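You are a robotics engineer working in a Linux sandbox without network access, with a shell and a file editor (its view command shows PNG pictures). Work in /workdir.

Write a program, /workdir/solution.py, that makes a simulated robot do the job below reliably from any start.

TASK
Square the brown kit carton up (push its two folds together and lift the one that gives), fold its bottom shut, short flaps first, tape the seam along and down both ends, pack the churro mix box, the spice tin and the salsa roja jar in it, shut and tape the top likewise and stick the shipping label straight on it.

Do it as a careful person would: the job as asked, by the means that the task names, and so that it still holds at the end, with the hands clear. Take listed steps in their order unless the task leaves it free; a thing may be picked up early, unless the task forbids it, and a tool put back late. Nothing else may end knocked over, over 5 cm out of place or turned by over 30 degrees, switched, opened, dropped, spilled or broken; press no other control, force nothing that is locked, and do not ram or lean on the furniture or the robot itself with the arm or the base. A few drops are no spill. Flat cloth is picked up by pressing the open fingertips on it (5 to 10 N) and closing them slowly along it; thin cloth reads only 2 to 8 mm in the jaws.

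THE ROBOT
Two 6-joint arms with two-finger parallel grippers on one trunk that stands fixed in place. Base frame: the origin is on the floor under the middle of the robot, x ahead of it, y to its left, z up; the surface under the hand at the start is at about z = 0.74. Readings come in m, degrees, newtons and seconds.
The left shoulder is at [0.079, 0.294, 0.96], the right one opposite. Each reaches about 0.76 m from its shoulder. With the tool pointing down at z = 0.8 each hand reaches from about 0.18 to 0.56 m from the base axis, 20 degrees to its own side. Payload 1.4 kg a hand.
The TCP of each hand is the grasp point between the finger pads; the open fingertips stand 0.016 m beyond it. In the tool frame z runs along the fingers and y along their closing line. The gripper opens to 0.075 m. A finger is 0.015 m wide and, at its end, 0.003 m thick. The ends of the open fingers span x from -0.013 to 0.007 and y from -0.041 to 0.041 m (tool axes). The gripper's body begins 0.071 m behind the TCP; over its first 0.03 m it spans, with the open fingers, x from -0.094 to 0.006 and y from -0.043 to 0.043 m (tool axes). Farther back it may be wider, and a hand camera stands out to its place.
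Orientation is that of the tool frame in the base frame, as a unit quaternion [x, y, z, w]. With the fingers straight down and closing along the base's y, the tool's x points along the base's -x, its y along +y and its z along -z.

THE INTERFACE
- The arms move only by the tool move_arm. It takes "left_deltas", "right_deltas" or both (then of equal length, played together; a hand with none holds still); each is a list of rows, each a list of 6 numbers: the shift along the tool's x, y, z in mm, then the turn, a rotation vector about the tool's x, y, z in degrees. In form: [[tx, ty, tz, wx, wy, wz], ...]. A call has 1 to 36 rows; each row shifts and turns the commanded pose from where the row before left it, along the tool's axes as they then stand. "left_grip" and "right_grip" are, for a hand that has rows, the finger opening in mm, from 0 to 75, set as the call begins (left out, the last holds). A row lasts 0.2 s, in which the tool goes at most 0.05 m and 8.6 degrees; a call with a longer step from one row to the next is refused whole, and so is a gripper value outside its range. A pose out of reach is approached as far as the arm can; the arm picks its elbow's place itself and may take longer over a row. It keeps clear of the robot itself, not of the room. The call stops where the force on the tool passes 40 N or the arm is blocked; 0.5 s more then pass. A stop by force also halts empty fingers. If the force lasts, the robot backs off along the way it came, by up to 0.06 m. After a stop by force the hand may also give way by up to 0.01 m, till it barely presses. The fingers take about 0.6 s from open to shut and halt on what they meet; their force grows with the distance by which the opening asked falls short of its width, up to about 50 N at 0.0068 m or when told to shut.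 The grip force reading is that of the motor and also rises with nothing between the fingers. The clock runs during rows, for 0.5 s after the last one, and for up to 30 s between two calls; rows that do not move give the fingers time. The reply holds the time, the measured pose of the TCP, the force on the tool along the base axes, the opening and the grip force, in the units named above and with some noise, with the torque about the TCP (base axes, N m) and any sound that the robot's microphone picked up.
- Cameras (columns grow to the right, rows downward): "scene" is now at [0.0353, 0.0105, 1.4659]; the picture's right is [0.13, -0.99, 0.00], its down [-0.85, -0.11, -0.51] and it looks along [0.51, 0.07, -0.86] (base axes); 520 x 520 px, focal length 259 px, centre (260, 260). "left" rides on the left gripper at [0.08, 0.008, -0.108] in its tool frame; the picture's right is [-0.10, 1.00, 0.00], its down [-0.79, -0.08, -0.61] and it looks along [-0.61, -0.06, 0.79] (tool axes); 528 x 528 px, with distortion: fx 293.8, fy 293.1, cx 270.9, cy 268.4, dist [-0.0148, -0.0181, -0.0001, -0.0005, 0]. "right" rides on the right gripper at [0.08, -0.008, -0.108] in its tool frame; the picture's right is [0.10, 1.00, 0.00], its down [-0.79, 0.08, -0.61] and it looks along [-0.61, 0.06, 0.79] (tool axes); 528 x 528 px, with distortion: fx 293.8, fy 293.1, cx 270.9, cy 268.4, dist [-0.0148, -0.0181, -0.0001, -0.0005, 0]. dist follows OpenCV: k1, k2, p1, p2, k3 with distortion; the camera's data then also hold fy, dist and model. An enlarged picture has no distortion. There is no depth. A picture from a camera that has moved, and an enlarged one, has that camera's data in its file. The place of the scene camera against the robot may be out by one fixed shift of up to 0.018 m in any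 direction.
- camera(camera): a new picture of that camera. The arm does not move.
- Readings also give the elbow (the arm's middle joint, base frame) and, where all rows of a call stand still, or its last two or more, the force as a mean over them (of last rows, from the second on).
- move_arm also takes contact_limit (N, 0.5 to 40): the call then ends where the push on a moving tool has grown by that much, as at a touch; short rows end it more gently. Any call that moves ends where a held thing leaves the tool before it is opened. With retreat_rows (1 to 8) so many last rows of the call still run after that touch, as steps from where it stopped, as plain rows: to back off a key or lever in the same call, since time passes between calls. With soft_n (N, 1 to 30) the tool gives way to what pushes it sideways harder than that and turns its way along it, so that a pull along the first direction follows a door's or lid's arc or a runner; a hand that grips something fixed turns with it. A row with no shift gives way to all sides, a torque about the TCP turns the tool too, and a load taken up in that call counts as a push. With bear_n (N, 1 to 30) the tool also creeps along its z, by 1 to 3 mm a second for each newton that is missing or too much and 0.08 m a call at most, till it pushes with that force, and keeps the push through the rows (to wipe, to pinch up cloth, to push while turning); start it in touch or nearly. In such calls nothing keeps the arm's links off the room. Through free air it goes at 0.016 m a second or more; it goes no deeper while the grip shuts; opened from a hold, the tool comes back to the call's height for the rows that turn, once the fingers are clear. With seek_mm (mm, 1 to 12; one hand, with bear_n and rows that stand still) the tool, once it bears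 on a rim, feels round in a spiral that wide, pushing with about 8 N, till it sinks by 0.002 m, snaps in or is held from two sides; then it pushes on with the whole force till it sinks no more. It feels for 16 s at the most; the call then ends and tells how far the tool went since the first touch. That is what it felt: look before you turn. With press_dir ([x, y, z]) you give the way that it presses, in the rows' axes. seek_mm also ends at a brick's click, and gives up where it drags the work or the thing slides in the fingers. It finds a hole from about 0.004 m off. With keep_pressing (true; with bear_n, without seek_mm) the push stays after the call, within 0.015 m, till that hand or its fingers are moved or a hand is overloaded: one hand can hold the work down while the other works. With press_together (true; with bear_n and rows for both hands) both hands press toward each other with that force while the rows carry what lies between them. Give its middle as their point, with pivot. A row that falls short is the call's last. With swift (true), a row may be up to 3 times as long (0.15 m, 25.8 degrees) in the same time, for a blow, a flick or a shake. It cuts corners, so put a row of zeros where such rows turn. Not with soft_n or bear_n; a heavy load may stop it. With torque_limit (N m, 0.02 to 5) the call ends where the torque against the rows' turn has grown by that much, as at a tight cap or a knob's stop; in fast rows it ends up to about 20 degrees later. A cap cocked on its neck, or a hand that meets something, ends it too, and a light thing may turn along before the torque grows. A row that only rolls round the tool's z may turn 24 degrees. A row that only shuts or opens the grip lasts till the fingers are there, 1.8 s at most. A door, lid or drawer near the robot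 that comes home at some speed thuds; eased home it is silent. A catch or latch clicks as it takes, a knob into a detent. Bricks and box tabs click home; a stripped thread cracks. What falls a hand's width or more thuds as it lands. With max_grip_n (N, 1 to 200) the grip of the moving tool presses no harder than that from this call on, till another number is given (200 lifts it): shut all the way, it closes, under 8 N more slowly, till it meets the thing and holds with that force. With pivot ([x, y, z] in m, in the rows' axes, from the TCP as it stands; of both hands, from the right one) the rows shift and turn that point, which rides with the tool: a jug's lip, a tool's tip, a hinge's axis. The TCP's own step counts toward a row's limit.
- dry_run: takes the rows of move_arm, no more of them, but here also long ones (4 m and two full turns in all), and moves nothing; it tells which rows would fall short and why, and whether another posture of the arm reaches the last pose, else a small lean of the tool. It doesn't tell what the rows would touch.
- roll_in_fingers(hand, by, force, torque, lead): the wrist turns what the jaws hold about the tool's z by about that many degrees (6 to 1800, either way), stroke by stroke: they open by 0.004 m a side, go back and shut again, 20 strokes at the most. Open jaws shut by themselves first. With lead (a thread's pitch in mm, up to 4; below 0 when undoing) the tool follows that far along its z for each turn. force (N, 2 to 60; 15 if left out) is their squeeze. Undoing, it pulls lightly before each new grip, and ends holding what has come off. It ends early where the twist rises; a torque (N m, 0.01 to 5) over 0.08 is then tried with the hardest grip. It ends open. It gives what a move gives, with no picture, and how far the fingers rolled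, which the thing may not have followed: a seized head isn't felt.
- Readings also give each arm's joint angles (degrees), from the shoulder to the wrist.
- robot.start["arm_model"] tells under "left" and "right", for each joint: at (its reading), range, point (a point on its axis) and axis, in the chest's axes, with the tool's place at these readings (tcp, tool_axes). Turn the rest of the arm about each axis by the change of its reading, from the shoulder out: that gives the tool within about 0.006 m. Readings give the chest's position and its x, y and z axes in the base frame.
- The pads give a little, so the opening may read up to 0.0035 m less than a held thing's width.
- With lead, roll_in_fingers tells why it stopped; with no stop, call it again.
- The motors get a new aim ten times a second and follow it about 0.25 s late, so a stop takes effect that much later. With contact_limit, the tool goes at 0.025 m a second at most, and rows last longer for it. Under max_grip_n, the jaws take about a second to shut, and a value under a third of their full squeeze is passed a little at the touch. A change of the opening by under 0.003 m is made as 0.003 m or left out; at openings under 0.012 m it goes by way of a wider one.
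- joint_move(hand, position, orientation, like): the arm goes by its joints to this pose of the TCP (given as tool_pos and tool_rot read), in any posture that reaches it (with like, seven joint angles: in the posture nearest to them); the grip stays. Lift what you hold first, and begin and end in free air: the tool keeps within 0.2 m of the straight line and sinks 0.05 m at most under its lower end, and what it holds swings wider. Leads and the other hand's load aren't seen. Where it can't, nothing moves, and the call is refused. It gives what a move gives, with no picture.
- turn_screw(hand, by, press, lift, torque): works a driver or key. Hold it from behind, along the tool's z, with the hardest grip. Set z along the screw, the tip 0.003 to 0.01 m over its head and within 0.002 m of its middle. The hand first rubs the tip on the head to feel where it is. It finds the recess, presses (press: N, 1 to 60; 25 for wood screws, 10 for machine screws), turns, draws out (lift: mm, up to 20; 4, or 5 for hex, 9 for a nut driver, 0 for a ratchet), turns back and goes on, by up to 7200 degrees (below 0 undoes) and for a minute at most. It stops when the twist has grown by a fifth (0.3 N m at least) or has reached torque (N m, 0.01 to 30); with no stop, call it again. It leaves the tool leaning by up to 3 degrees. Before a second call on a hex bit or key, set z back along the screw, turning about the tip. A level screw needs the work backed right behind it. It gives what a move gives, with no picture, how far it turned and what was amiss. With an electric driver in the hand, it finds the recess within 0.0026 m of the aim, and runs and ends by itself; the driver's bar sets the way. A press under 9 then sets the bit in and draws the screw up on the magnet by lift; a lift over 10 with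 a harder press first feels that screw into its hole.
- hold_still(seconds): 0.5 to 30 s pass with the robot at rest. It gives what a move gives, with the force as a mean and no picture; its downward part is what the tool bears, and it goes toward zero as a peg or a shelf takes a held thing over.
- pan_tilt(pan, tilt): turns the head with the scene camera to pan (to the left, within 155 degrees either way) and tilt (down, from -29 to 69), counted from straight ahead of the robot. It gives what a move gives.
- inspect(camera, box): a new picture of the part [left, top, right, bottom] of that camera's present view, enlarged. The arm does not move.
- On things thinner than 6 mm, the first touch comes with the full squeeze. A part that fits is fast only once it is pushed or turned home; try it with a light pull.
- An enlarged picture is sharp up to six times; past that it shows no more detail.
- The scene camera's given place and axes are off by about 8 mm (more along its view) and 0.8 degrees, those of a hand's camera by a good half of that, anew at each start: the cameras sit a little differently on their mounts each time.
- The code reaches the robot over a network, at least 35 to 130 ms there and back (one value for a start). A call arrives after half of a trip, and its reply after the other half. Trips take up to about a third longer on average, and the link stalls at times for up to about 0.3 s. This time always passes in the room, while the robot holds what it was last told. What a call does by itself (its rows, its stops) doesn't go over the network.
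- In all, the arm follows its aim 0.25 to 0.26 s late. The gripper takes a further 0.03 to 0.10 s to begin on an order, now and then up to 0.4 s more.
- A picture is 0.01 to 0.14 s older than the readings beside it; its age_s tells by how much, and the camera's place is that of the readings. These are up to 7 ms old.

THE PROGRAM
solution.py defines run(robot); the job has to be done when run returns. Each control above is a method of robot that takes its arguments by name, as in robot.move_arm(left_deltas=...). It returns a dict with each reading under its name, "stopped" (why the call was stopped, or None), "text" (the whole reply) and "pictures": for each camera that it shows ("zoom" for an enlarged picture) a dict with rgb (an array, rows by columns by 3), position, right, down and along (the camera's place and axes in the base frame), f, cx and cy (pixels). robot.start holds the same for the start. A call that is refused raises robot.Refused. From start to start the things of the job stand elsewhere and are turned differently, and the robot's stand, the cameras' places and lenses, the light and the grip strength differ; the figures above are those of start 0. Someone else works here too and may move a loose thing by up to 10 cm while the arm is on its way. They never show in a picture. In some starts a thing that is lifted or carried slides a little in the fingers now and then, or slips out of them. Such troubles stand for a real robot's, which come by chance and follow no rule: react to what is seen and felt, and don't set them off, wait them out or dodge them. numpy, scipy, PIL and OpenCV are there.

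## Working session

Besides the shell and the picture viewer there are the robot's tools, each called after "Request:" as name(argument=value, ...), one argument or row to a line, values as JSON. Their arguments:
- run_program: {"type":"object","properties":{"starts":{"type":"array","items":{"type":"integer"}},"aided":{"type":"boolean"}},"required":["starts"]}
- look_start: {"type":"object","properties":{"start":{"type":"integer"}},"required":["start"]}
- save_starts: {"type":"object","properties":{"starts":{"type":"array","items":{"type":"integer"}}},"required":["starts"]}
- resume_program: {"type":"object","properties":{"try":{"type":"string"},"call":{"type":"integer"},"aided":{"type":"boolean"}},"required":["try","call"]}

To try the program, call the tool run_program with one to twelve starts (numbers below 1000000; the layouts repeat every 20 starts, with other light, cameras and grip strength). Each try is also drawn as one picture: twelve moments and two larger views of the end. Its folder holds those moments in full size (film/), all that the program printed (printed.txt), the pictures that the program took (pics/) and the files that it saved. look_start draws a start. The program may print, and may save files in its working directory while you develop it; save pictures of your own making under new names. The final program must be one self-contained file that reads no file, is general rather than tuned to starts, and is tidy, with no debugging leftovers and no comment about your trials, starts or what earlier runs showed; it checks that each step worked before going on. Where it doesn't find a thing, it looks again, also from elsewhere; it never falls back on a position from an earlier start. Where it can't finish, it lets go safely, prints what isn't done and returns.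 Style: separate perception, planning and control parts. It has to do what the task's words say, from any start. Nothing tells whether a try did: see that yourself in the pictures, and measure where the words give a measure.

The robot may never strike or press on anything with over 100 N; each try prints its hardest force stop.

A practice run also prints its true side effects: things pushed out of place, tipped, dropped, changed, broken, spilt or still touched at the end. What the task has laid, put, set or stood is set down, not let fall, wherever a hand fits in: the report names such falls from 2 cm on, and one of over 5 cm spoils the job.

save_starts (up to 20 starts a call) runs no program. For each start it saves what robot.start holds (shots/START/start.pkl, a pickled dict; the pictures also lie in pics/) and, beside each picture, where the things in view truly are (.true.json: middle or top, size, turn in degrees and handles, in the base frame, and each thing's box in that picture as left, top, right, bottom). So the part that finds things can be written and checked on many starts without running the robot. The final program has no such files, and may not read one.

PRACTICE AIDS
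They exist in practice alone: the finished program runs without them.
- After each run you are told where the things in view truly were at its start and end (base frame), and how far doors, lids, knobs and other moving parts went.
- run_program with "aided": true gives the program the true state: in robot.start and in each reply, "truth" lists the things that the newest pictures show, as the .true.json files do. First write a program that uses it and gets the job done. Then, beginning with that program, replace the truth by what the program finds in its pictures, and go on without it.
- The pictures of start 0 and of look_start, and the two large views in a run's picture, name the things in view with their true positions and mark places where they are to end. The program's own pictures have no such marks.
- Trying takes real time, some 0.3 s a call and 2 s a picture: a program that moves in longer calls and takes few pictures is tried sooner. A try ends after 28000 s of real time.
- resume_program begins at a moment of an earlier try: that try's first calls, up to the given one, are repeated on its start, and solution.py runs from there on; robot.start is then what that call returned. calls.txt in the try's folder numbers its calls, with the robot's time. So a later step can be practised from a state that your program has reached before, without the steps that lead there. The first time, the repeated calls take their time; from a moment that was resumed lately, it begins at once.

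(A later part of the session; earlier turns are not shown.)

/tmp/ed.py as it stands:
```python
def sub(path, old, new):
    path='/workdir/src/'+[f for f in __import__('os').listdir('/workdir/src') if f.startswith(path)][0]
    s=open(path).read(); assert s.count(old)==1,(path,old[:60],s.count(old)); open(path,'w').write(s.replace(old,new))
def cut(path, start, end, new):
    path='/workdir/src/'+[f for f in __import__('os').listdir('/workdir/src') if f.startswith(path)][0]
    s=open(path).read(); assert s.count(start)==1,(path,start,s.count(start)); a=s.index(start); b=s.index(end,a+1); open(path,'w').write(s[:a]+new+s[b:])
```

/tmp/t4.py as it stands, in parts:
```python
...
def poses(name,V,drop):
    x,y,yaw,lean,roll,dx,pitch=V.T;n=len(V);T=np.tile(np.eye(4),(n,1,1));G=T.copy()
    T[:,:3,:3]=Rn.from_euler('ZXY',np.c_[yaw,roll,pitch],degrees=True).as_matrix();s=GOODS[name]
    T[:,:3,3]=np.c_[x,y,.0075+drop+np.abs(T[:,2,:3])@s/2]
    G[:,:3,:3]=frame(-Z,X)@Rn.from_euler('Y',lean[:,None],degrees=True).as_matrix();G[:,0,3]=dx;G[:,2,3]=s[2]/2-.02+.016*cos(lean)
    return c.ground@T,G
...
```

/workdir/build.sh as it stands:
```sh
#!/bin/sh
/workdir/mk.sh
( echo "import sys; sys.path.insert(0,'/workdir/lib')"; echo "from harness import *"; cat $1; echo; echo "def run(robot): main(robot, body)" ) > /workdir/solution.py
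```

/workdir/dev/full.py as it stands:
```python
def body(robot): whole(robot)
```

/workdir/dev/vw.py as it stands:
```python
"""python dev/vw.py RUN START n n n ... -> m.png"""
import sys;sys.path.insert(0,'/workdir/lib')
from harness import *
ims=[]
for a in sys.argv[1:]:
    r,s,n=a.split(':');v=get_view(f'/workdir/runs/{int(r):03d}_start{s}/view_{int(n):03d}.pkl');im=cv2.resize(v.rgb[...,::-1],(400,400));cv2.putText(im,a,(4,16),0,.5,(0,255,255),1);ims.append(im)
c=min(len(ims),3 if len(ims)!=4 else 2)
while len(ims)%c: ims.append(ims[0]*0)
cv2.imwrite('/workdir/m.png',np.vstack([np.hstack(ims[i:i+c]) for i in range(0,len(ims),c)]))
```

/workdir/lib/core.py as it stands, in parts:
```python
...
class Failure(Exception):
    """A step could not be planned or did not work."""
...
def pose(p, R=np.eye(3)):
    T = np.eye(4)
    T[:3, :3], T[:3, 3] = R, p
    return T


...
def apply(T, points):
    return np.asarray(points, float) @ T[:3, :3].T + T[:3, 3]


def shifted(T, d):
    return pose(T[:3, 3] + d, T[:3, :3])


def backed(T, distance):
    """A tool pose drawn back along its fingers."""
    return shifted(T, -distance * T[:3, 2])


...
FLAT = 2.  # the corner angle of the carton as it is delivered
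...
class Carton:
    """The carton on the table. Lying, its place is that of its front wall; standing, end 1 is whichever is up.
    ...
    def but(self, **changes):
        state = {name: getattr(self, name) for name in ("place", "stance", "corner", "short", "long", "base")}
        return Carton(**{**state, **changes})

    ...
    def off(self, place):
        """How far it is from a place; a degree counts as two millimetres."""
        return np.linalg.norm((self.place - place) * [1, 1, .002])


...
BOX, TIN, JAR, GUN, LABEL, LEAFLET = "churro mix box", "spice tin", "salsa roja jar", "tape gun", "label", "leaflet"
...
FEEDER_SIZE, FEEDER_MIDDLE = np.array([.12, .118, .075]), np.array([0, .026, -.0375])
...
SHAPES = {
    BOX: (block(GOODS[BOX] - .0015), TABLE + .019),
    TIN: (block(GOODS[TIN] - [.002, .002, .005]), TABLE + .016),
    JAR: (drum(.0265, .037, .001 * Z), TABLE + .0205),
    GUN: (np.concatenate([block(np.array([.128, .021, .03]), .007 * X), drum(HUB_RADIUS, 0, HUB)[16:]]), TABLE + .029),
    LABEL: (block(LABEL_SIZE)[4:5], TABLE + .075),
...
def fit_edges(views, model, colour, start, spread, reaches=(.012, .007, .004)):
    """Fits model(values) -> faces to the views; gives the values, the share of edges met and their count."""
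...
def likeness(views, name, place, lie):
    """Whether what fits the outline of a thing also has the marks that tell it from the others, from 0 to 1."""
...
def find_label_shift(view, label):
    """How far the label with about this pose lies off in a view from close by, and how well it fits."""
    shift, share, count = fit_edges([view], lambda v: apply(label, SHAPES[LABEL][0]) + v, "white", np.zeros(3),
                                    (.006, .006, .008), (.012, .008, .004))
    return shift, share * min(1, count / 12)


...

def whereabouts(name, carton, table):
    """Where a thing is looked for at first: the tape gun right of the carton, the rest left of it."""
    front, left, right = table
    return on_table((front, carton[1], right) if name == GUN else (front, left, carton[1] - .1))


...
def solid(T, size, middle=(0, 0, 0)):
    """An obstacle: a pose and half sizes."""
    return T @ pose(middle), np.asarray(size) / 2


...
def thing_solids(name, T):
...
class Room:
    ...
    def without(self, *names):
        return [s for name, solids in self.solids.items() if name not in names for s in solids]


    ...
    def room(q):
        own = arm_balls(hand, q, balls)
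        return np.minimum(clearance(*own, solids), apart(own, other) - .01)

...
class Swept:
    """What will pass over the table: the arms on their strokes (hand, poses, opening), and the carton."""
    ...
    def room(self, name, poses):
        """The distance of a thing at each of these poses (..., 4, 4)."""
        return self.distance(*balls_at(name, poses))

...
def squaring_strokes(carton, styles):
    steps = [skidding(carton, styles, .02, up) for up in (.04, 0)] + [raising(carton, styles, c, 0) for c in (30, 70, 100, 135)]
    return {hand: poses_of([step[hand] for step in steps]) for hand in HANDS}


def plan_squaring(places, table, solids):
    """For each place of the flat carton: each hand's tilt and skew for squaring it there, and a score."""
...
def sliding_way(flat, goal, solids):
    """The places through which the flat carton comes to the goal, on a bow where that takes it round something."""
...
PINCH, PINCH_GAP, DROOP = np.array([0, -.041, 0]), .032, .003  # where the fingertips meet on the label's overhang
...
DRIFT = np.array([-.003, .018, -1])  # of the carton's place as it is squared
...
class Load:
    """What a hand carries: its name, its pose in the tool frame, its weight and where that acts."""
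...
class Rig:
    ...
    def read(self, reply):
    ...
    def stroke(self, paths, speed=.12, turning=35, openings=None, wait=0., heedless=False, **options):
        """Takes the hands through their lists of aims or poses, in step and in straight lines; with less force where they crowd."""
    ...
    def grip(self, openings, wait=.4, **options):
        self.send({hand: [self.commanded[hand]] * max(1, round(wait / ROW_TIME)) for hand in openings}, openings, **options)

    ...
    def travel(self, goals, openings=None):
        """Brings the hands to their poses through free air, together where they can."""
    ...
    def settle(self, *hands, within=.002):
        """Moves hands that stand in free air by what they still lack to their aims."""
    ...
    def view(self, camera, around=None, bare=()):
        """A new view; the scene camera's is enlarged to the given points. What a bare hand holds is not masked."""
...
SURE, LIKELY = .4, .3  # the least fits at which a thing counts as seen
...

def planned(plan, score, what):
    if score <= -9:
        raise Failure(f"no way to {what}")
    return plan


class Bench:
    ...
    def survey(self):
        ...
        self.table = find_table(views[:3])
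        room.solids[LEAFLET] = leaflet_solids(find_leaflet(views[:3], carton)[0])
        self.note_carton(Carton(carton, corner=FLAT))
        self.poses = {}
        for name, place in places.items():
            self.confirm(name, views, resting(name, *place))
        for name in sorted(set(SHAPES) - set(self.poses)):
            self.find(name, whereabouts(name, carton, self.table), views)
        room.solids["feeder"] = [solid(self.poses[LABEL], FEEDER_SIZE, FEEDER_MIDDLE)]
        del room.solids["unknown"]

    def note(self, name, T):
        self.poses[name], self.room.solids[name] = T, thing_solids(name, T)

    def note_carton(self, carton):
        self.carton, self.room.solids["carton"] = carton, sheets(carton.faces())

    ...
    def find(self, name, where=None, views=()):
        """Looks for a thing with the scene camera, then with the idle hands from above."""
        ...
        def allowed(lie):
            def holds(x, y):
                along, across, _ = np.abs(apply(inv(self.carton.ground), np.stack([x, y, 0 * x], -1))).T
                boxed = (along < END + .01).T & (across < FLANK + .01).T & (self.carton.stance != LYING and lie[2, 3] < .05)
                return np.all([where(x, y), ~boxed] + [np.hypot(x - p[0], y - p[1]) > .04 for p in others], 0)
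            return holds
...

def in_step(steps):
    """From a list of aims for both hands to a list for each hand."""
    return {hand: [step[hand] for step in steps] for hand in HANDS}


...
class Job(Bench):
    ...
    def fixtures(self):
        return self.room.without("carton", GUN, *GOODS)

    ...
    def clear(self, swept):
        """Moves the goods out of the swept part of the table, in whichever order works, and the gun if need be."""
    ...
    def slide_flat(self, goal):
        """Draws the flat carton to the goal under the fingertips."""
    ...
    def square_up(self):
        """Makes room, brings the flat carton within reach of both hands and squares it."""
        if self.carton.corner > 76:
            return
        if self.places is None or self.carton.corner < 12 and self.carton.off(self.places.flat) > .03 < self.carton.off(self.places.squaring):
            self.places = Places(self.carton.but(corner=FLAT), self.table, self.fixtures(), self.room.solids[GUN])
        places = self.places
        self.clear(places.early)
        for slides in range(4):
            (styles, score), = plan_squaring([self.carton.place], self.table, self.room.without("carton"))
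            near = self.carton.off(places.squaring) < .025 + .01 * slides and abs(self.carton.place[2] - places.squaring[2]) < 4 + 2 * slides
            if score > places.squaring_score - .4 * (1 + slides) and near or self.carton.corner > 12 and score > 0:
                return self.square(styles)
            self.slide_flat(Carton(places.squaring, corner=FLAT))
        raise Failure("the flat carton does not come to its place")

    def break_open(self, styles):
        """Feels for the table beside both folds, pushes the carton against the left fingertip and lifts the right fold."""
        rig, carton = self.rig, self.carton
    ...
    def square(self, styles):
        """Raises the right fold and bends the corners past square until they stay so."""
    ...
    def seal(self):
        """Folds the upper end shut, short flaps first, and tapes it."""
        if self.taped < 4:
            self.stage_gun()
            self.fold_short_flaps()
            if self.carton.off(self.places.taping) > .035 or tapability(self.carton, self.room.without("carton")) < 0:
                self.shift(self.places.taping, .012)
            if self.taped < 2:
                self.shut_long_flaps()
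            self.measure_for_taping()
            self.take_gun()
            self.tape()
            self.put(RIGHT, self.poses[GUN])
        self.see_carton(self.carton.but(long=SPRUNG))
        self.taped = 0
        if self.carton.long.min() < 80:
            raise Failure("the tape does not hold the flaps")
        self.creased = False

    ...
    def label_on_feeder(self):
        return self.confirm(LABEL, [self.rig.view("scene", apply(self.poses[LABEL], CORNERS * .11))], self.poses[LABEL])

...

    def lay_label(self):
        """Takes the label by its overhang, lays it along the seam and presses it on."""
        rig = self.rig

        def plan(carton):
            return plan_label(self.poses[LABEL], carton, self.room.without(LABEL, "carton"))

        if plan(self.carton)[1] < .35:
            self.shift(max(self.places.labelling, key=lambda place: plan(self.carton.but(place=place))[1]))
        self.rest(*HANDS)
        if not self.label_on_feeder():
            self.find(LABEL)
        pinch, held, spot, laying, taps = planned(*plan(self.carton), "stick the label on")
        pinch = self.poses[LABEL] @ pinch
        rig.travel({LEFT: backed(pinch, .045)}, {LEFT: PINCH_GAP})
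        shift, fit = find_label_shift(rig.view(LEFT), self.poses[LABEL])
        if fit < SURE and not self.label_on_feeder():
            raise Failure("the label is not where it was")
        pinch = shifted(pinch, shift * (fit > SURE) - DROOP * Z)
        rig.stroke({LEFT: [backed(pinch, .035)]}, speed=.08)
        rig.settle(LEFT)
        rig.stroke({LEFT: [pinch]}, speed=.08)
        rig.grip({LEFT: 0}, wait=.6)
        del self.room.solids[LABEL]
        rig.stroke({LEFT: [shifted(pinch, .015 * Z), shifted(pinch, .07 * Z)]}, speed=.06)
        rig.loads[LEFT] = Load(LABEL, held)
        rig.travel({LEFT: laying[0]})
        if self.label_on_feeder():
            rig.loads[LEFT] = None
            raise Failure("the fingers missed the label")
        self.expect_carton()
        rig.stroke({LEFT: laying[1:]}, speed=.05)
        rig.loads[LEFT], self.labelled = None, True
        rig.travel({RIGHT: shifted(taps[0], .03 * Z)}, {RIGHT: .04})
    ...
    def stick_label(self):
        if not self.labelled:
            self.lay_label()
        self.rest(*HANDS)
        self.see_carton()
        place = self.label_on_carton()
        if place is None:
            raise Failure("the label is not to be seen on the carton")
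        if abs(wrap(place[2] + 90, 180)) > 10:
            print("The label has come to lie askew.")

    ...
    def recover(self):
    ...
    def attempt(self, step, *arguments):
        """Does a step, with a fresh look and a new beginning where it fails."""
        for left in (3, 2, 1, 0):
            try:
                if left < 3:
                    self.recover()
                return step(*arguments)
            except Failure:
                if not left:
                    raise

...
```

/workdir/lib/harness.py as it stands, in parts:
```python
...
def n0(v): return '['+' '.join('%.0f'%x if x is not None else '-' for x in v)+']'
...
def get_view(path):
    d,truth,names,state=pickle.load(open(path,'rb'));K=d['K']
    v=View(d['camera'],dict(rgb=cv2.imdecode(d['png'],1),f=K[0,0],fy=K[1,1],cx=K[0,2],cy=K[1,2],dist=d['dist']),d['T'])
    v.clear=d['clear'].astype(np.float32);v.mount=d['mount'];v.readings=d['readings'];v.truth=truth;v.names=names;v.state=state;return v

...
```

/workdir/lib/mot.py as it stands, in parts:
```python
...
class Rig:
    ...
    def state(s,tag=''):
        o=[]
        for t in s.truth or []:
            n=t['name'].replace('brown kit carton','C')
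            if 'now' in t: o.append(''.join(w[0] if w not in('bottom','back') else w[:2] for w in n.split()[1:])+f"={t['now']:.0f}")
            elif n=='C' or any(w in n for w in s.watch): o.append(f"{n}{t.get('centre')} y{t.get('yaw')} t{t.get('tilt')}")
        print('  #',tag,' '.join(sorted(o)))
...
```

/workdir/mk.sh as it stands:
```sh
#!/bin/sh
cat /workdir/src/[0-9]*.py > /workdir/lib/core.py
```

```bash
cd /workdir; python - <<'E'
exec(open('/tmp/ed.py').read())
cut('70','''                along, across, _ = np.abs''','''                return np.all([where''','''                inside = (np.abs(apply(inv(self.carton.ground), np.stack([x, y, 0 * x], -1))[..., :2]) < [END + .01, FLANK + .01]).all(-1)
                boxed = inside & (self.carton.stance != LYING and lie[2, 3] < .09)
''')
E
sed -n '/^# .*label/I,$p' src/56_packing.py | tail -62; sed -n '/DONE 8/,$p' runs/059_start13/log.txt | cut -c1-170; grep -A1 "lay_label" runs/059_start13/trace.txt | cut -c1-130 | head -24
```

```text
    best = [k for k in np.argsort(-rooms)[:3 if name == JAR else 6] if rooms[k] > min(.004, rooms.max() - .002)]
    return grips[best], rooms[best]


def roominess(carton):
    return min(.006, *(plan_packing_grasps(carton, name, [])[1][0] for name in (BOX, JAR)))


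def packing_picks(name, poses, grips, rooms, solids):
    """Scores (poses, symmetries, grips) for picking one of the goods up with each packing grasp."""
    turned = symmetries(name)[:, None] @ grips
    picks = handling(LEFT, poses, turned.reshape(-1, 4, 4), solids).reshape(len(poses), len(turned), -1)
    return graded(np.minimum(picks, .4), -100 * rooms)


def plan_packing_way(carton, name, grip, beside):
    """Tool poses from the carton's floor up to above its flaps."""
    low, high = np.array(SLOTS[name])
    values, way = np.mean(SLOTS[name], 0)[None], []
    for rise, play in ((0, 0), (.022, 1), (.05, 1), (.08, 1), (.115, 1), (.15, .5), (.19, 0)):
        def score(trials):
            room = packing_room(carton, name, in_carton(carton, name, trials, FLOOR + rise), grip, beside)
            return np.minimum(room, .025) - np.abs(trials - values[:, None]) @ [.02, .02, 2e-5, 2e-5, 2e-5]

        values = improve(score, values, low, high, count=50)[0]
        way.append(in_carton(carton, name, values[0], FLOOR + rise) @ grip)
        low, high = values[0] + play * np.outer([-1, 1], [.012, .014, 6, 9, 4])
    return np.array(way)


PINCH, PINCH_GAP, DROOP = np.array([0, -.041, 0]), .032, .003  # where the fingertips meet on the label's overhang
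TAPPING = 7.


def plan_label(label, carton, solids):
    """The left hand's pinch, the label's pose in it and on the carton, the way to lay it and the right hand's taps on it."""
    boards = sheets(carton.faces())
    styles = np.array(list(itertools.product(range(-60, 61, 15), (-1, 1), (0, 10, 20, 30))))
    flat = np.array([placed(rot(Z, yaw) @ frame(Y, side * X), fingertip(), PINCH + .02 * sin(yaw) * X) for yaw, side, _ in styles])
    pinches = flat @ np.array([about(fingertip(), X, -side * pitch) for _, side, pitch in styles])
    strokes = label @ np.stack([pinches @ pose(-.045 * Z), pinches, pose(.07 * Z) @ pinches], 1)
    merits = np.minimum(*(merit(LEFT, strokes, hand_balls(PINCH_GAP), *obstacles) for obstacles in ((solids, .005), (boards, .03))))
    picks = graded(merits, np.abs(styles) @ [.004, 0, .012])
    best = -9, None
    for side, tilt in itertools.product((-1, 1), (28, 35, 42)):
        spot = carton.lid @ planar(0, side * (FLANK - LABEL_SIZE[0] / 2 - .006), -90, BOARD)
        arc = [spot @ pose([0, ahead, up]) @ about(PINCH, X, -tilt) for ahead, up in ((.025, .11), (.025, .07), (.009, .04), (0, .011))]
        layings = np.array(arc) @ flat[:, None]
        scores = graded(np.minimum(merit(LEFT, layings, hand_balls(.008), solids + boards, .004), picks + 1), tilt / 100 - picks)
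        k = scores.argmax()
        if scores[k] > best[0]:
            best = scores[k], (pinches[k], inv(flat[k]), spot, layings[k])
    if best[1] is None:
        return None, -9
    spot, laying = best[1][2:]
    styles = np.array(list(itertools.product((0, 15, 30, 45), (-1, 1))))
    axes = np.array([carton.lid[:3, :3] @ rot(Y, lean) @ frame(-Z, side * X) for lean, side in styles])
    taps = at_tips(axes[:, None], apply(spot, [(0, y, 0) for y in np.linspace(.046, -.046, 5)]))
    merits = touching(RIGHT, approached(taps, .03 * Z), [boards], solids, .056)
    room = apart(arm_balls(RIGHT, inverse(RIGHT, taps[:, 0])[0], hand_balls(.04)), arm_balls(LEFT, inverse(LEFT, laying[-1])[0], hand_balls(0)))
    taps, score = pick(taps, np.minimum(merits, room / .03 - .3), styles[:, 0] / 150)
    return (*best[1], taps), min(best[0], score)
[459 787s] DONE 8 shutting and taping its top
[463 791s]  confirm label True [620 161 -91] [-3 -8 -0]
[486 808s]  confirm label False [620 161 -91] [-3 -8 -0]
[487 808s]  see lay_label/expect_carton 0.66 on its sh [437 -140 -91] c87 [90 90 90 90] err [-2 -6 -1] c88 [90 90 90 93]
[509 846s]  see whole/stick_label 0.67 on its sh [436 -139 -91] c87 [90 90 90 90] err [-3 -5 -1] c88 [90 90 90 93]
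[513 850s]  label at False [[0.623, 0.169, 0.815], -91.0, 0]
[513 850s] FAIL _run_module_as_main/_run_code/whole/stick_label the label is not to be seen on the carton
[516 853s]  see whole/recover 0.68 on its sh [434 -139 -90] c88 [90 90 90 90] err [-5 -5 -0] c88 [90 90 90 93]
[517 853s]  see whole/stick_label 0.58 on its sh [436 -139 -91] c87 [90 90 90 90] err [-3 -5 -1] c88 [90 90 90 93]
[520 856s]  label at False [[0.623, 0.169, 0.815], -91.0, 0]
[520 856s] FAIL _run_module_as_main/_run_code/whole/stick_label the label is not to be seen on the carton
[523 859s]  see whole/recover 0.70 on its sh [436 -139 -91] c87 [90 90 90 90] err [-3 -5 -1] c88 [90 90 90 93]
[524 859s]  see whole/stick_label 0.65 on its sh [436 -139 -91] c87 [90 90 90 90] err [-3 -5 -1] c88 [90 90 90 93]
[527 862s]  label at False [[0.623, 0.169, 0.815], -91.0, 0]
[527 862s] FAIL _run_module_as_main/_run_code/whole/stick_label the label is not to be seen on the carton
[530 865s]  see whole/recover 0.67 on its sh [435 -140 -90] c87 [90 90 90 90] err [-4 -6 -0] c88 [90 90 90 93]
[531 865s]  see whole/stick_label 0.71 on its sh [436 -139 -91] c87 [90 90 90 90] err [-3 -5 -1] c88 [90 90 90 93]
[534 868s]  label at False [[0.623, 0.169, 0.815], -91.0, 0]
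[534 868s] FAIL _run_module_as_main/_run_code/whole/stick_label the label is not to be seen on the carton
Traceback (most recent call last):
  File "/workdir/lib/harness.py", line 178, in whole
    b.attempt(*step[1:]);say('DONE',k,step[0]);save(b,str(k))
    ~~~~~~~~~^^^^^^^^^^^
  File "/workdir/lib/core.py", line 3205, in attempt
    return step(*arguments)
  File "/workdir/lib/core.py", line 3170, in stick_label
    raise Failure("the label is not to be seen on the carton")
core.Failure: the label is not to be seen on the carton
[538 874s]  confirm tape  True [486 -575 46] [-11 -5 -0]
[547 885s]  confirm tape  True [410 -487 -6] [-9 -3 -0]
[549 888s] look [ 0.196 -0.649 -0.735] 0.36073342253246843
[553 896s] look [ 0.16   0.658 -0.736] 0.530101973612381
[557 902s] end
461 790s lay_label/rest/travel R lag[-0 -9 4] F[2 2 3] w75 | [516 -134 792] -90 90 c88 [90 90 90 93]  
464 792s lay_label/travel/grip L lag[0 -1 2] F[0 -1 0] w32 | [516 -134 792] -90 90 c88 [90 90 90 93]  
   label [[0.623, 0.169, 0.815], -91.0, 0] tip [217 525 1017]
467 796s stick_label/lay_label/travel L lag[0 -1 -0] F[-0 -1 2] w32 | [516 -134 792] -90 90 c88 [90 90 90 93]  
   label [[0.623, 0.169, 0.815], -91.0, 0] tip [537 162 830]
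471 797s stick_label/lay_label/stroke L lag[-1 -0 -0] F[-0 -2 3] w32 | [516 -134 792] -90 90 c88 [90 90 90 93]  
   label [[0.623, 0.169, 0.815], -91.0, 0] tip [536 160 824]
474 799s stick_label/lay_label/stroke L lag[-0 -0 3] F[-0 -2 1] w32 | [516 -134 792] -90 90 c88 [90 90 90 93]  
   label [[0.623, 0.169, 0.815], -91.0, 0] tip [569 159 815]
477 800s stick_label/lay_label/grip L lag[-1 -0 1] F[-1 -1 0] w0 | [516 -134 792] -90 90 c88 [90 90 90 93]  
   label [[0.623, 0.169, 0.815], -91.0, 0] tip [569 159 813]
480 803s stick_label/lay_label/stroke L lag[-0 0 -0] F[1 2 -4] w0 | [516 -134 792] -90 90 c88 [90 90 90 93]  
   label [[0.623, 0.169, 0.815], -91.0, 0] tip [570 158 882]
483 808s stick_label/lay_label/travel L lag[-1 1 1] F[-4 -8 -2] w0 | [516 -134 792] -90 90 c88 [90 90 90 93]  
   label [[0.623, 0.169, 0.815], -91.0, 0] tip [402 -121 960]
488 812s stick_label/lay_label/stroke L lag[-0 1 2] F[1 -1 2] w0 | [516 -134 792] -90 90 c88 [90 90 90 93]  
   label [[0.623, 0.169, 0.815], -91.0, 0] tip [402 -97 862]
491 813s lay_label/travel/grip R lag[-0 -1 1] F[-1 1 0] w40 | [516 -134 792] -90 90 c88 [90 90 90 93]  
492 816s stick_label/lay_label/travel R lag[-0 0 1] F[2 -4 -0] w40 | [516 -134 792] -90 90 c88 [90 90 90 93]  
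493 817s stick_label/lay_label/stroke R lag[1 -2 -4] F[-1 2 6] w40 | [516 -134 792] -90 90 c88 [90 90 90 93]  
494 818s stick_label/lay_label/grip L lag[-1 0 1] F[-2 -3 0] w8 R lag[1 -2 -4] F[-0 0 4] w40 | [516 -134 792] -90 90 c88 [90 90 90
   label [[0.623, 0.169, 0.815], -91.0, 0] tip [402 -96 861]
497 821s stick_label/lay_label/stroke L lag[-1 -1 -4] F[-0 0 -0] w8 R lag[1 -2 -4] F[1 -0 5] w40 | [516 -134 792] -90 90 c88 [90 9
   label [[0.623, 0.169, 0.815], -91.0, 0] tip [402 -66 896]
```

```bash
cd /workdir; for d in runs/057_start{1,17,4,2,9} runs/059_start{5,8,9,13,14,16,27}; do echo $d $(grep "confirm label" $d/log.txt | tail -2 | head -1 | cut -d' ' -f4-) $(grep -A1 "lay_label/grip L" $d/trace.txt | sed -n 2p) $(grep "label at" $d/log.txt | head -1| cut -d' ' -f4-); done 2>&1 | cut -c1-230; python dev/vw.py 59:13:469 59:13:473 59:13:476 59:13:479 59:13:482 59:14:476 2>&1 | tail -1; ls runs/059_start13/view_4[6-8]* runs/059_start14/view_4[4-8]* | sed 's/.*view_//' | tr '\n' ' '
```

```text
runs/057_start1 confirm label True [607 87 -78] [-8 -3 -1] label [[0.618, 0.089, 0.823], -78.0, 3] tip [566 83 820] label at [4 -43 -91] [[0.414, -0.14, 0.845], -177.0, 0]
runs/057_start17 confirm label True [614 219 -90] [-1 -6 -0] label [[0.616, 0.225, 0.821], -90.0, 0] tip [573 215 821] label at [1 -37 -90] [[0.417, -0.136, 0.845], -176.0, 0]
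runs/057_start4 confirm label True [570 191 -96] [-11 3 1] label [[0.584, 0.188, 0.824], -97.0, 0] tip [532 193 825] label at [-2 -33 -90] [[0.41, -0.134, 0.845], 178.0, 0]
runs/057_start2 confirm label True [605 77 -90] [-10 2 0] label [[0.617, 0.074, 0.823], -91.0, 3] tip [562 82 820] label at [0 -37 -90] [[0.404, -0.136, 0.845], 180.0, 0]
runs/057_start9 confirm label True [621 50 -92] [-7 0 -0] label [[0.627, 0.05, 0.816], -92.0, 0] tip [566 54 810]
runs/059_start5 confirm label True [704 2 -63] [-3 -3 -0] label [[0.709, 0.004, 0.822], -63.0, 2] tip [656 -9 821] label at [0 -43 -92] [[0.441, -0.205, 0.845], -161.0, 0]
runs/059_start8 confirm label True [592 -54 -89] [-3 -2 -0] label [[0.6, -0.057, 0.826], -91.0, 4] tip [554 -52 825] label at [1 -41 -91] [[0.403, -0.204, 0.845], -165.0, 0]
runs/059_start9 confirm label True [620 52 -92] [-7 2 1] label [[0.627, 0.05, 0.815], -93.0, 0] tip [568 53 810] label at [11 -37 -89] [[0.402, -0.167, 0.845], 174.0, 0]
runs/059_start13 confirm label True [620 161 -91] [-3 -8 -0] label [[0.623, 0.169, 0.815], -91.0, 0] tip [569 159 813] label at False [[0.623, 0.169, 0.815], -91.0, 0]
runs/059_start14 confirm label True [634 30 -85] [-11 4 1] label [[0.649, 0.023, 0.826], -87.0, 5] tip [592 33 827] label at [3 -42 -91] [[0.422, -0.211, 0.845], -163.0, 0]
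runs/059_start16 confirm label True [656 181 -90] [-9 6 0] label [[0.666, 0.175, 0.821], -90.0, 0] tip [606 183 822] label at [5 -37 -90] [[0.424, -0.151, 0.845], -179.0, 0]
runs/059_start27 confirm label True [615 150 -115] [-11 5 1] label [[0.628, 0.145, 0.821], -116.0, 0] tip [584 167 819] label at [2 -42 -90] [[0.406, -0.146, 0.845], -180.0, 0]
FileNotFoundError: [Errno 2] No such file or directory: '/workdir/runs/059_start14/view_476.pkl'
460.pkl 463.pkl 465.pkl 466.pkl 468.pkl 469.pkl 470.pkl 472.pkl 473.pkl 475.pkl 476.pkl 478.pkl 479.pkl 481.pkl 482.pkl 484.pkl 485.pkl 486.pkl 487.pkl 489.pkl 447.pkl 448.pkl 449.pkl 453.pkl 457.pkl 459.pkl 461.pkl 462.pkl 464.pkl 465.pkl 466.pkl 468.pkl 469.pkl 471.pkl 472.pkl 474.pkl 475.pkl 477.pkl 478.pkl 480.pkl 481.pkl 482.pkl 483.pkl 485.pkl 486.pkl 
```

```bash
cd /workdir; python dev/vw.py 59:13:470 59:13:475 59:13:476 59:13:478 59:13:479 59:13:481 59:14:468 59:14:474 59:14:477
```

```text
(no output)
```

View /workdir/m.png

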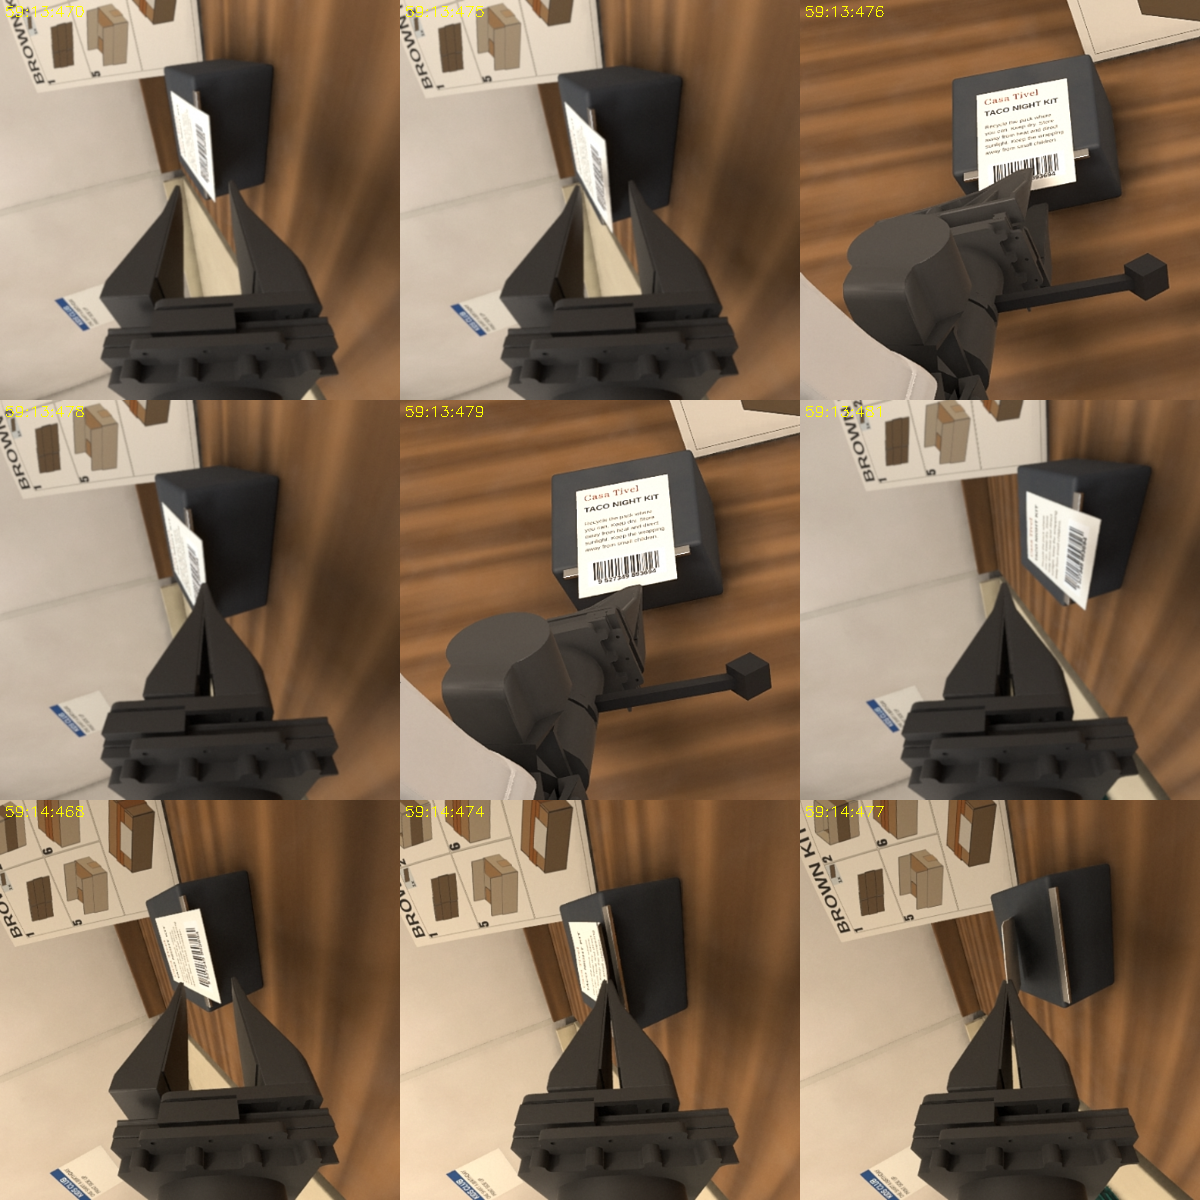

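```bash
cd /workdir; cat > /tmp/v4.py <<'E'
import sys,glob;sys.path.insert(0,'/workdir/lib')
from harness import *
def shift(vs,label):
    s,share,count=fit_edges(vs,lambda v:apply(label,SHAPES[LABEL][0])+v,'white',np.zeros(3),(.006,.006,.008),(.012,.008,.004));return n0(s@label[:3,:3]*1e3)+' %.2f/%d'%(share,count)
for d in ['057_start%d'%s for s in (1,17,4,2,9)]+['059_start%d'%s for s in (5,8,9,13,14,16,27)]:
    vs=[(f[-7:-4],get_view(f)) for f in sorted(glob.glob(f'/workdir/runs/{d}/view_*.pkl'))[-60:]]
    vs=[(n,v) for n,v in vs if v.camera==LEFT and ('lay_label' in v.names or 'stroke' in v.names or 'logged' in v.names) and v.state[1].get(LABEL) is not None and np.linalg.norm(v.T[:2,3]-v.state[1][LABEL][:2,3])<.3]
    if not vs: continue
    L=vs[0][1].state[1][LABEL]
    print(d,[n+' '+shift([v],L) for n,v in vs[:6]][1:])
    if d=='059_start13': print('   both',shift([vs[1][1],vs[-1][1]],L),vs[-1][0])
E
python /tmp/v4.py
```

```text
057_start1 ['444 [0 -6 -4] 1.00/24', '447 [-1 -3 -4] 1.00/20', '450 [2 1 7] 0.61/11', '453 [1 2 12] 0.13/6', '456 [0 0 0] 0.00/0']
057_start17 ['480 [2 -6 -1] 0.93/26', '483 [1 -0 -3] 0.74/14', '486 [1 44 -4] 0.60/15', '489 [2 0 -4] 0.02/1']
057_start4 ['445 [-1 -6 2] 0.97/34', '448 [-2 -5 1] 0.93/26', '451 [-2 -2 -1] 0.73/22', '454 [10 -9 14] 0.15/7', '472 [0 0 0] 0.00/0']
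057_start2 ['587 [-3 -13 -2] 1.00/23', '590 [-3 -11 -3] 0.95/19', '593 [-1 -0 0] 0.56/10', '596 [8 2 10] 0.22/10', '599 [0 0 0] 0.00/0']
057_start9 ['546 [2 -9 -1] 0.92/33', '549 [-1 -7 -4] 0.90/26', '552 [-1 -6 -3] 0.91/29', '555 [-2 -4 -1] 0.98/45', '569 [0 -8 -2] 0.92/34']
059_start8 ['460 [-1 -2 -2] 0.92/34', '462 [-2 -3 -2] 0.78/29', '465 [-2 22 -2] 0.70/19', '468 [3 -0 -2] 0.48/14', '471 [-2 5 13] 0.13/5']
059_start9 ['418 [1 -9 -1] 0.93/38', '420 [1 -10 -1] 0.86/37', '423 [1 -8 -2] 0.87/34', '426 [1 -7 -2] 0.88/23', '429 [-8 21 -2] 0.20/9']
059_start13 ['470 [3 -10 -0] 0.89/31', '472 [5 -12 0] 0.70/26', '475 [2 -6 -1] 0.68/21', '478 [4 -10 -0] 0.80/16', '481 [1 -3 1] 1.00/46']
   both [-0 0 -1] 0.75/62 481
059_start14 ['466 [-5 -6 -0] 0.97/35', '468 [-6 -6 -0] 0.97/37', '471 [-6 -5 -1] 0.91/31', '474 [-3 -0 -1] 0.52/15', '477 [5 -4 12] 0.14/6']
059_start16 ['415 [-3 -11 -0] 0.94/29', '417 [-4 -12 -0] 0.68/25', '420 [-3 -15 -0] 0.62/23', '423 [-1 -14 -0] 0.65/20', '426 [-3 34 -2] 0.68/17']
059_start27 ['418 [-1 2 -4] 0.97/29', '420 [-0 1 -4] 0.92/34', '423 [-1 0 -4] 0.89/33', '426 [0 2 -4] 0.85/29', '429 [-1 -0 -5] 0.58/11']
```

```bash
cd /workdir; cat src/58_places.py; grep -n "^def squaring_strokes" -A32 src/54_carton.py
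```

```text
# ======================================================================================
# Planning: where on the table each part of the job is done
# ======================================================================================

DRIFT = np.array([-.003, .018, -1])  # of the carton's place as it is squared


def plan_with(plan, *arguments, solids, gun):
    """A plan that keeps off the gun if it can."""
    result, score = plan(*arguments, solids + gun)
    return result if score > .1 else plan(*arguments, solids)[0]


def standing_sweep(lying, goal, solids, gun):
    hand, poses = plan_with(plan_standing, lying, goal, solids=solids, gun=gun)
    return Swept([(hand, poses, LEADING_GAP)], [lying, goal, lying.but(place=goal.place)])


def laying_sweep(start, lying, solids, gun):
    poses, lengthwise, width = plan_with(plan_turning, start, lying, -90, solids=solids, gun=gun)
    return Swept([(hand, [shifted(T, -SIDE[hand] * off * along) for T, along in zip(poses[hand], lengthwise) for off in (0, .03)],
                   width * (hand == LEFT)) for hand in HANDS], [start, lying])


class Places:
    """The carton's places for each part of the job, and what is swept over before and after the bottom is taped."""

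    def __init__(self, flat, table, solids, gun):
        front, self.flat = table[0], flat.place
        self.taping = np.array([max(.445, front + .105), -.14, -88])
        self.labelling = [self.taping, self.taping + [0, -.05, 20], self.taping + [0, -.075, 3], self.taping + [0, .065, 3]]
        packings = [Carton((x, y, -90), ON_BOTTOM) for y in (-.035, -.06, -.01) for x in {max(x, front + .1) for x in (.4, .37)}]
        self.packing = max(packings, key=lambda carton: 5 * roominess(carton) + carton.place[0] / 100
                           + min(clearance(surface_points(carton.faces()), 0, solids[1:]), .055)).place
        self.folding = [self.taping, self.taping + [-.01, .005, 3], *(np.array([self.packing[0], y, yaw]) for y, yaw in ((-.1, -80), (-.1, -70), (-.16, -75)))]

        def turning_over(place):
            lying = Carton(place, short=90, long=90)
            scores = plan_turning(lying.but(stance=ON_FLAPS), lying, -90, solids)[1], self.upright(lying, solids)[1]
            return min(*scores, .4) - 3 * lying.off(self.taping)

        shifts = [(0, 0, 0), (0, -.015, -5), (0, .015, -1), (0, -.05, -5), (-.03, -.05, -7), (-.03, -.08, -11), (0, -.085, -9)]
        self.turning = max((np.maximum(self.taping + shift, [front + .1, -1, -180]) for shift in shifts), key=turning_over)

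        def ranked(places, obstacles, cost):
            plans = [(score - 1.5 * flat.off(place) - .1 * (flat.off(place) > 0) - cost(place), np.array(place), styles, score)
                     for place, (styles, score) in zip(places, plan_squaring(places, table, obstacles))]
            return sorted(plans, key=lambda plan: -plan[0])

        def unwieldy(place):
            return -np.mean([np.clip(self.upright(Carton(place + DRIFT + shift), solids)[1], -1.5, .5) for shift in (0, [-.012, 0, 4])])

        def cramped(place):
            return 12 * max(.425 - place[0] + .0045 * (place[2] + 95), 0) + 4 * max(place[1] + .08, 0)

        grid = itertools.product(np.arange(.37, .51, .03), np.arange(-.23, .02, .03), (-108, -102, -95, -88))
        best = ranked([flat.place, *grid], solids, cramped)[:16]
        costs = {tuple(plan[1]): unwieldy(plan[1]) for plan in best}
        plans = ranked(list(costs), solids, lambda place: costs[place] + .4) + ranked(list(costs), solids + gun, costs.get)
        rank, self.squaring, styles, self.squaring_score = max(plans, key=lambda plan: plan[0])
        if rank < -3:
            raise Failure("there is no place to square the carton")
        self.early = Swept([(hand, poses, 0) for hand, poses in squaring_strokes(flat.but(place=self.squaring), styles).items()],
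                           [flat.but(place=place) for place in sliding_way(flat, self.squaring, solids)])
        lying = Carton(self.squaring + DRIFT)
        self.early += standing_sweep(lying, self.upright(lying, solids)[0], solids, gun) + Swept(cartons=[Carton(self.taping, ON_FLAPS)])
        self.late = self.turning_over_sweep(solids, [])

    def upright(self, lying, solids):
        """Where best to stand the lying carton on its far end, and the score for that."""
        others = [(self.packing[0], y, yaw) for y, yaw in ((-.1, -80), (-.04, -78), (-.1, -70), (-.16, -75), (-.05, -68))]
        plans = []
        for place in [self.taping if lying.loose else self.packing, *others]:
            goal = Carton(place, ON_FLAPS if lying.loose else ON_BOTTOM)
            plans.append((goal, plan_standing(lying, goal, solids)[1] - .15 * bool(plans)))
            if plans[-1][1] > .55:
                break
        return max(plans, key=lambda plan: plan[1])

    def turning_over_sweep(self, solids, gun):
        lying = Carton(self.turning, short=90, long=90)
        return (laying_sweep(lying.but(stance=ON_FLAPS), lying, solids, gun) + standing_sweep(lying, self.upright(lying, solids)[0], solids, gun)
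                + Swept(cartons=[Carton(self.packing, ON_BOTTOM)]))
39:def squaring_strokes(carton, styles):
40-    steps = [skidding(carton, styles, .02, up) for up in (.04, 0)] + [raising(carton, styles, c, 0) for c in (30, 70, 100, 135)]
41-    return {hand: poses_of([step[hand] for step in steps]) for hand in HANDS}
42-
43-
44-def plan_squaring(places, table, solids):
45-    """For each place of the flat carton: each hand's tilt and skew for squaring it there, and a score."""
46-    styles = {LEFT: [(tilt, skew) for tilt in (0, 10, 20) for skew in (-15, 0, 15)], RIGHT: [(0, skew) for skew in (-25, -12, 0)]}
47-    origin = Carton((0, 0, 0), corner=FLAT)
48-    strokes = {hand: np.array([squaring_strokes(origin, dict.fromkeys(HANDS, style))[hand] for style in styles[hand]])
49-               for hand in HANDS}
50-    dislikes = {hand: np.abs(np.array(styles[hand]) - [10 * (hand == LEFT), 0]).sum(1) / 100 for hand in HANDS}
51-    outline = edge_points(origin.faces())
52-    for place in places:
53-        T = planar(*place, 0)
54-        room = clearance(apply(T, outline), 0, solids[1:])
55-        if min(apply(T, [[-.14, 0, 0], [.29, 0, 0]])[:, 0]) < table[0] + .04 or room < .001:
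56-            yield None, -9
57-        else:
58-            scores = {hand: graded(merit(hand, T @ strokes[hand], hand_balls(0), solids, .005), dislikes[hand]) for hand in HANDS}
59-            yield ({hand: styles[hand][scores[hand].argmax()] for hand in HANDS},
60-                   sum(score.max() for score in scores.values()) - 40 * max(.016 - room, 0))
61-
62-
63-def attitudes(directions, rolls=range(0, 360, 30)):
64-    return np.array([frame(z, Z + .01 * Y) @ rot(Z, roll) for z in directions for roll in rolls])
65-
66-
67-def cone(axis, angles):
68-    """Directions at these angles from an axis."""
69-    axes = frame(axis, np.array([.3, .5, .8]))
70-    return [axes @ (sin(a) * heading(b) + cos(a) * Z) for a in angles for b in np.arange(0, 360, min(360, 15 / (sin(a) + .01)))]
71-
```

```bash
cd /workdir; grep -n "class Failure" -B2 -A4 src/*.py; python - <<'E'
exec(open('/tmp/ed.py').read())
sub('58','''def standing_sweep(''','''def squaring_sweep(carton, styles):
    return Swept([(hand, poses, 0) for hand, poses in squaring_strokes(carton.but(corner=FLAT), styles).items()])


def standing_sweep(''')
sub('58','''        self.early = Swept([(hand, poses, 0) for hand, poses in squaring_strokes(flat.but(place=self.squaring), styles).items()],
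                           [flat.but(place=place) for place in sliding_way(flat, self.squaring, solids)])
        lying = Carton(self.squaring + DRIFT)
''','''        self.early = Swept(cartons=[flat.but(place=place) for place in sliding_way(flat, self.squaring, solids)])
        self.early += squaring_sweep(Carton(self.squaring), styles)
        lying = Carton(self.squaring + DRIFT)
''')
cut('80','''        for slides in range(4):
            (styles, score), =''','''            self.slide_flat(Carton''','''        for slides in range(4):
            near = self.carton.off(places.squaring) < .025 + .01 * slides and abs(self.carton.place[2] - places.squaring[2]) < 4 + 2 * slides
            least = min(places.squaring_score - .4 * (1 + slides) if near else np.inf, 0 if self.carton.corner > 12 else np.inf)
            styles, score = plan(self.fixtures())
            if plan(self.room.without("carton"))[1] <= least < score:
                self.clear(places.early + squaring_sweep(self.carton, styles))
            styles, score = plan(self.room.without("carton"))
            if score > least:
                return self.square(styles)
''')
sub('80','''        """Makes room, brings the flat carton within reach of both hands and squares it."""
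''','''        """Makes room, brings the flat carton within reach of both hands and squares it."""
        def plan(solids):
            return next(plan_squaring([self.carton.place], self.table, solids))

''')
sub('70','''def planned(plan, score, what):
    if score <= -9:
        raise Failure(f"no way to {what}")''','''class NoWay(Failure):
    """No plan was found, so nothing has moved."""


def planned(plan, score, what):
    if score <= -9:
        raise NoWay(f"there is no way to {what}")''')
sub('80','''                self.shift(self.places.taping, .012)
            if self.taped < 2:''','''                with contextlib.suppress(NoWay):
                    self.shift(self.places.taping, .012)
            if self.taped < 2:''')
sub('80','''        for left in (3, 2, 1, 0):
            try:
                if left < 3:
                    self.recover()
                return step(*arguments)
            except Failure:
                if not left:
                    raise''','''        for tries in itertools.count(1):
            try:
                if tries > 1:
                    self.recover()
                return step(*arguments)
            except Failure:
                if tries == ATTEMPTS:
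                    raise''')
sub('80','''def in_step(steps):''','''ATTEMPTS = 7


def in_step(steps):''')
sub('70','''        room.solids["feeder"] = [solid(self.poses[LABEL], FEEDER_SIZE, FEEDER_MIDDLE)]
''','')
sub('70','''        self.poses[name], self.room.solids[name] = T, thing_solids(name, T)
''','''        self.poses[name], self.room.solids[name] = T, thing_solids(name, T)
        if name == LABEL:
            self.room.solids["feeder"] = [solid(T, FEEDER_SIZE, FEEDER_MIDDLE)]
''')
sub('80','''    def lay_label(self):
        """Takes the label by its overhang, lays it along the seam and presses it on."""
''','''    def pinch_label(self, pinch):
        """Takes the label by its overhang and lifts it; the fingers go in deeper each time that it stays behind."""
        rig, label = self.rig, self.poses[LABEL]
        rig.travel({LEFT: backed(label @ pinch, .045)}, {LEFT: PINCH_GAP})
        shift, fit = find_label_shift(rig.view(LEFT), label)
        if fit < SURE and not self.label_on_feeder():
            raise Failure("the label is not where it was")
        for deeper in (.004, .009, .014):
            at = label @ pose((fit > SURE) * shift @ label[:3, :3] * [1, .5, 1] + [0, deeper, -DROOP]) @ pinch
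            rig.stroke({LEFT: [backed(at, .035)]}, speed=.08)
            rig.settle(LEFT)
            rig.stroke({LEFT: [at]}, speed=.08)
            rig.grip({LEFT: 0}, wait=.6)
            rig.stroke({LEFT: [shifted(at, .015 * Z), shifted(at, .07 * Z)]}, speed=.06)
            shift, fit = find_label_shift(rig.view(LEFT), label)
            if fit < .6:
                return
            rig.stroke({LEFT: [backed(shifted(at, .07 * Z), .045)]}, openings={LEFT: PINCH_GAP})
        raise Failure("the fingers miss the label")

    def lay_label(self):
        """Lays the label along the seam and presses it on."""
''')
cut('80','''        pinch = self.poses[LABEL] @ pinch
''','''        rig.loads[LEFT] = Load(LABEL, held)''','''        self.pinch_label(pinch)
        del self.room.solids[LABEL]
''')
sub('80','''        if place is None:
            raise Failure("the label is not to be seen on the carton")''','''        if place is None:
            self.find(LABEL, around(self.poses[LABEL], .06))
            self.labelled = False
            raise Failure("the label has stayed on the feeder")''')
sub('35','''def whereabouts(''','''def around(T, distance):
    return lambda x, y: np.hypot(x - T[0, 3], y - T[1, 3]) < distance


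def whereabouts(''')
sub('80','''        if not self.label_on_feeder():
            self.find(LABEL)
''','''        if not self.label_on_feeder():
            self.find(LABEL, around(self.poses[LABEL], .13))
''')
E
./mk.sh; grep -n "^def around\b\|around(" src/*.py | head; grep -n "def joint_move" -A8 lib/mock.py; N=6 ./dd 0 5 8 11 2>&1 | tail -30 | cut -c1-200
```

```text
src/00_geometry.py-22-
src/00_geometry.py-23-
src/00_geometry.py:24:class Failure(Exception):
src/00_geometry.py-25-    """A step could not be planned or did not work."""
src/00_geometry.py-26-
src/00_geometry.py-27-
src/00_geometry.py-28-def unit(v):
src/35_find.py:169:def around(T, distance):
src/80_job.py:574:            self.find(LABEL, around(self.poses[LABEL], .13))
src/80_job.py:606:            self.find(LABEL, around(self.poses[LABEL], .06))
50:    def joint_move(s,hand,position,orientation,like): s.tick();s.t+=1;s.T[hand]=pose(position,Rotation.from_quat(orientation).as_matrix());return s.reply()
51-    def dry_run(s,**k): print('dry_run at',round(s.t),s.job and [f.name for f in __import__('traceback').extract_stack()][-5:-3]);return dict(text='every row is in reach')
52-    def hold_still(s,seconds): s.tick();assert .5<=seconds<=30;s.t+=seconds;return s.reply()
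53-    def pan_tilt(s,**k): s.tick();s.t+=1;return s.reply()
54-    def camera(s,camera):
55-        s.tick();T=s.cam if camera=='scene' else s.T[camera]@pose(EYE,frame([-.61,0,.79],Y))
56-        r=dict(pictures={camera:s.shot(T,259 if camera=='scene' else 293)});s.cpu=time.process_time();return r
57-    def inspect(s,camera,box):
58-        s.tick();assert camera=='scene';l,t,r,b=box;assert 0<=l<r<=520 and 0<=t<b<=520,box
== 0
[395 684s]  confirm label False [579 175 -97] None
== time 736 cpu 143 pics 79 beyond []
== 5
[443 717s]  confirm label False [702 5 -63] None
== time 768 cpu 115 pics 89 beyond []
== 8
[418 704s]  confirm label False [589 -50 -89] None
== time 754 cpu 140 pics 83 beyond []
== 11
[413 686s]  confirm label False [645 31 -74] None
== time 737 cpu 131 pics 83 beyond []
```

```bash
cd /workdir; cp -r src /tmp/src_063; ./build.sh dev/full.py
```

```text
(no output)
```

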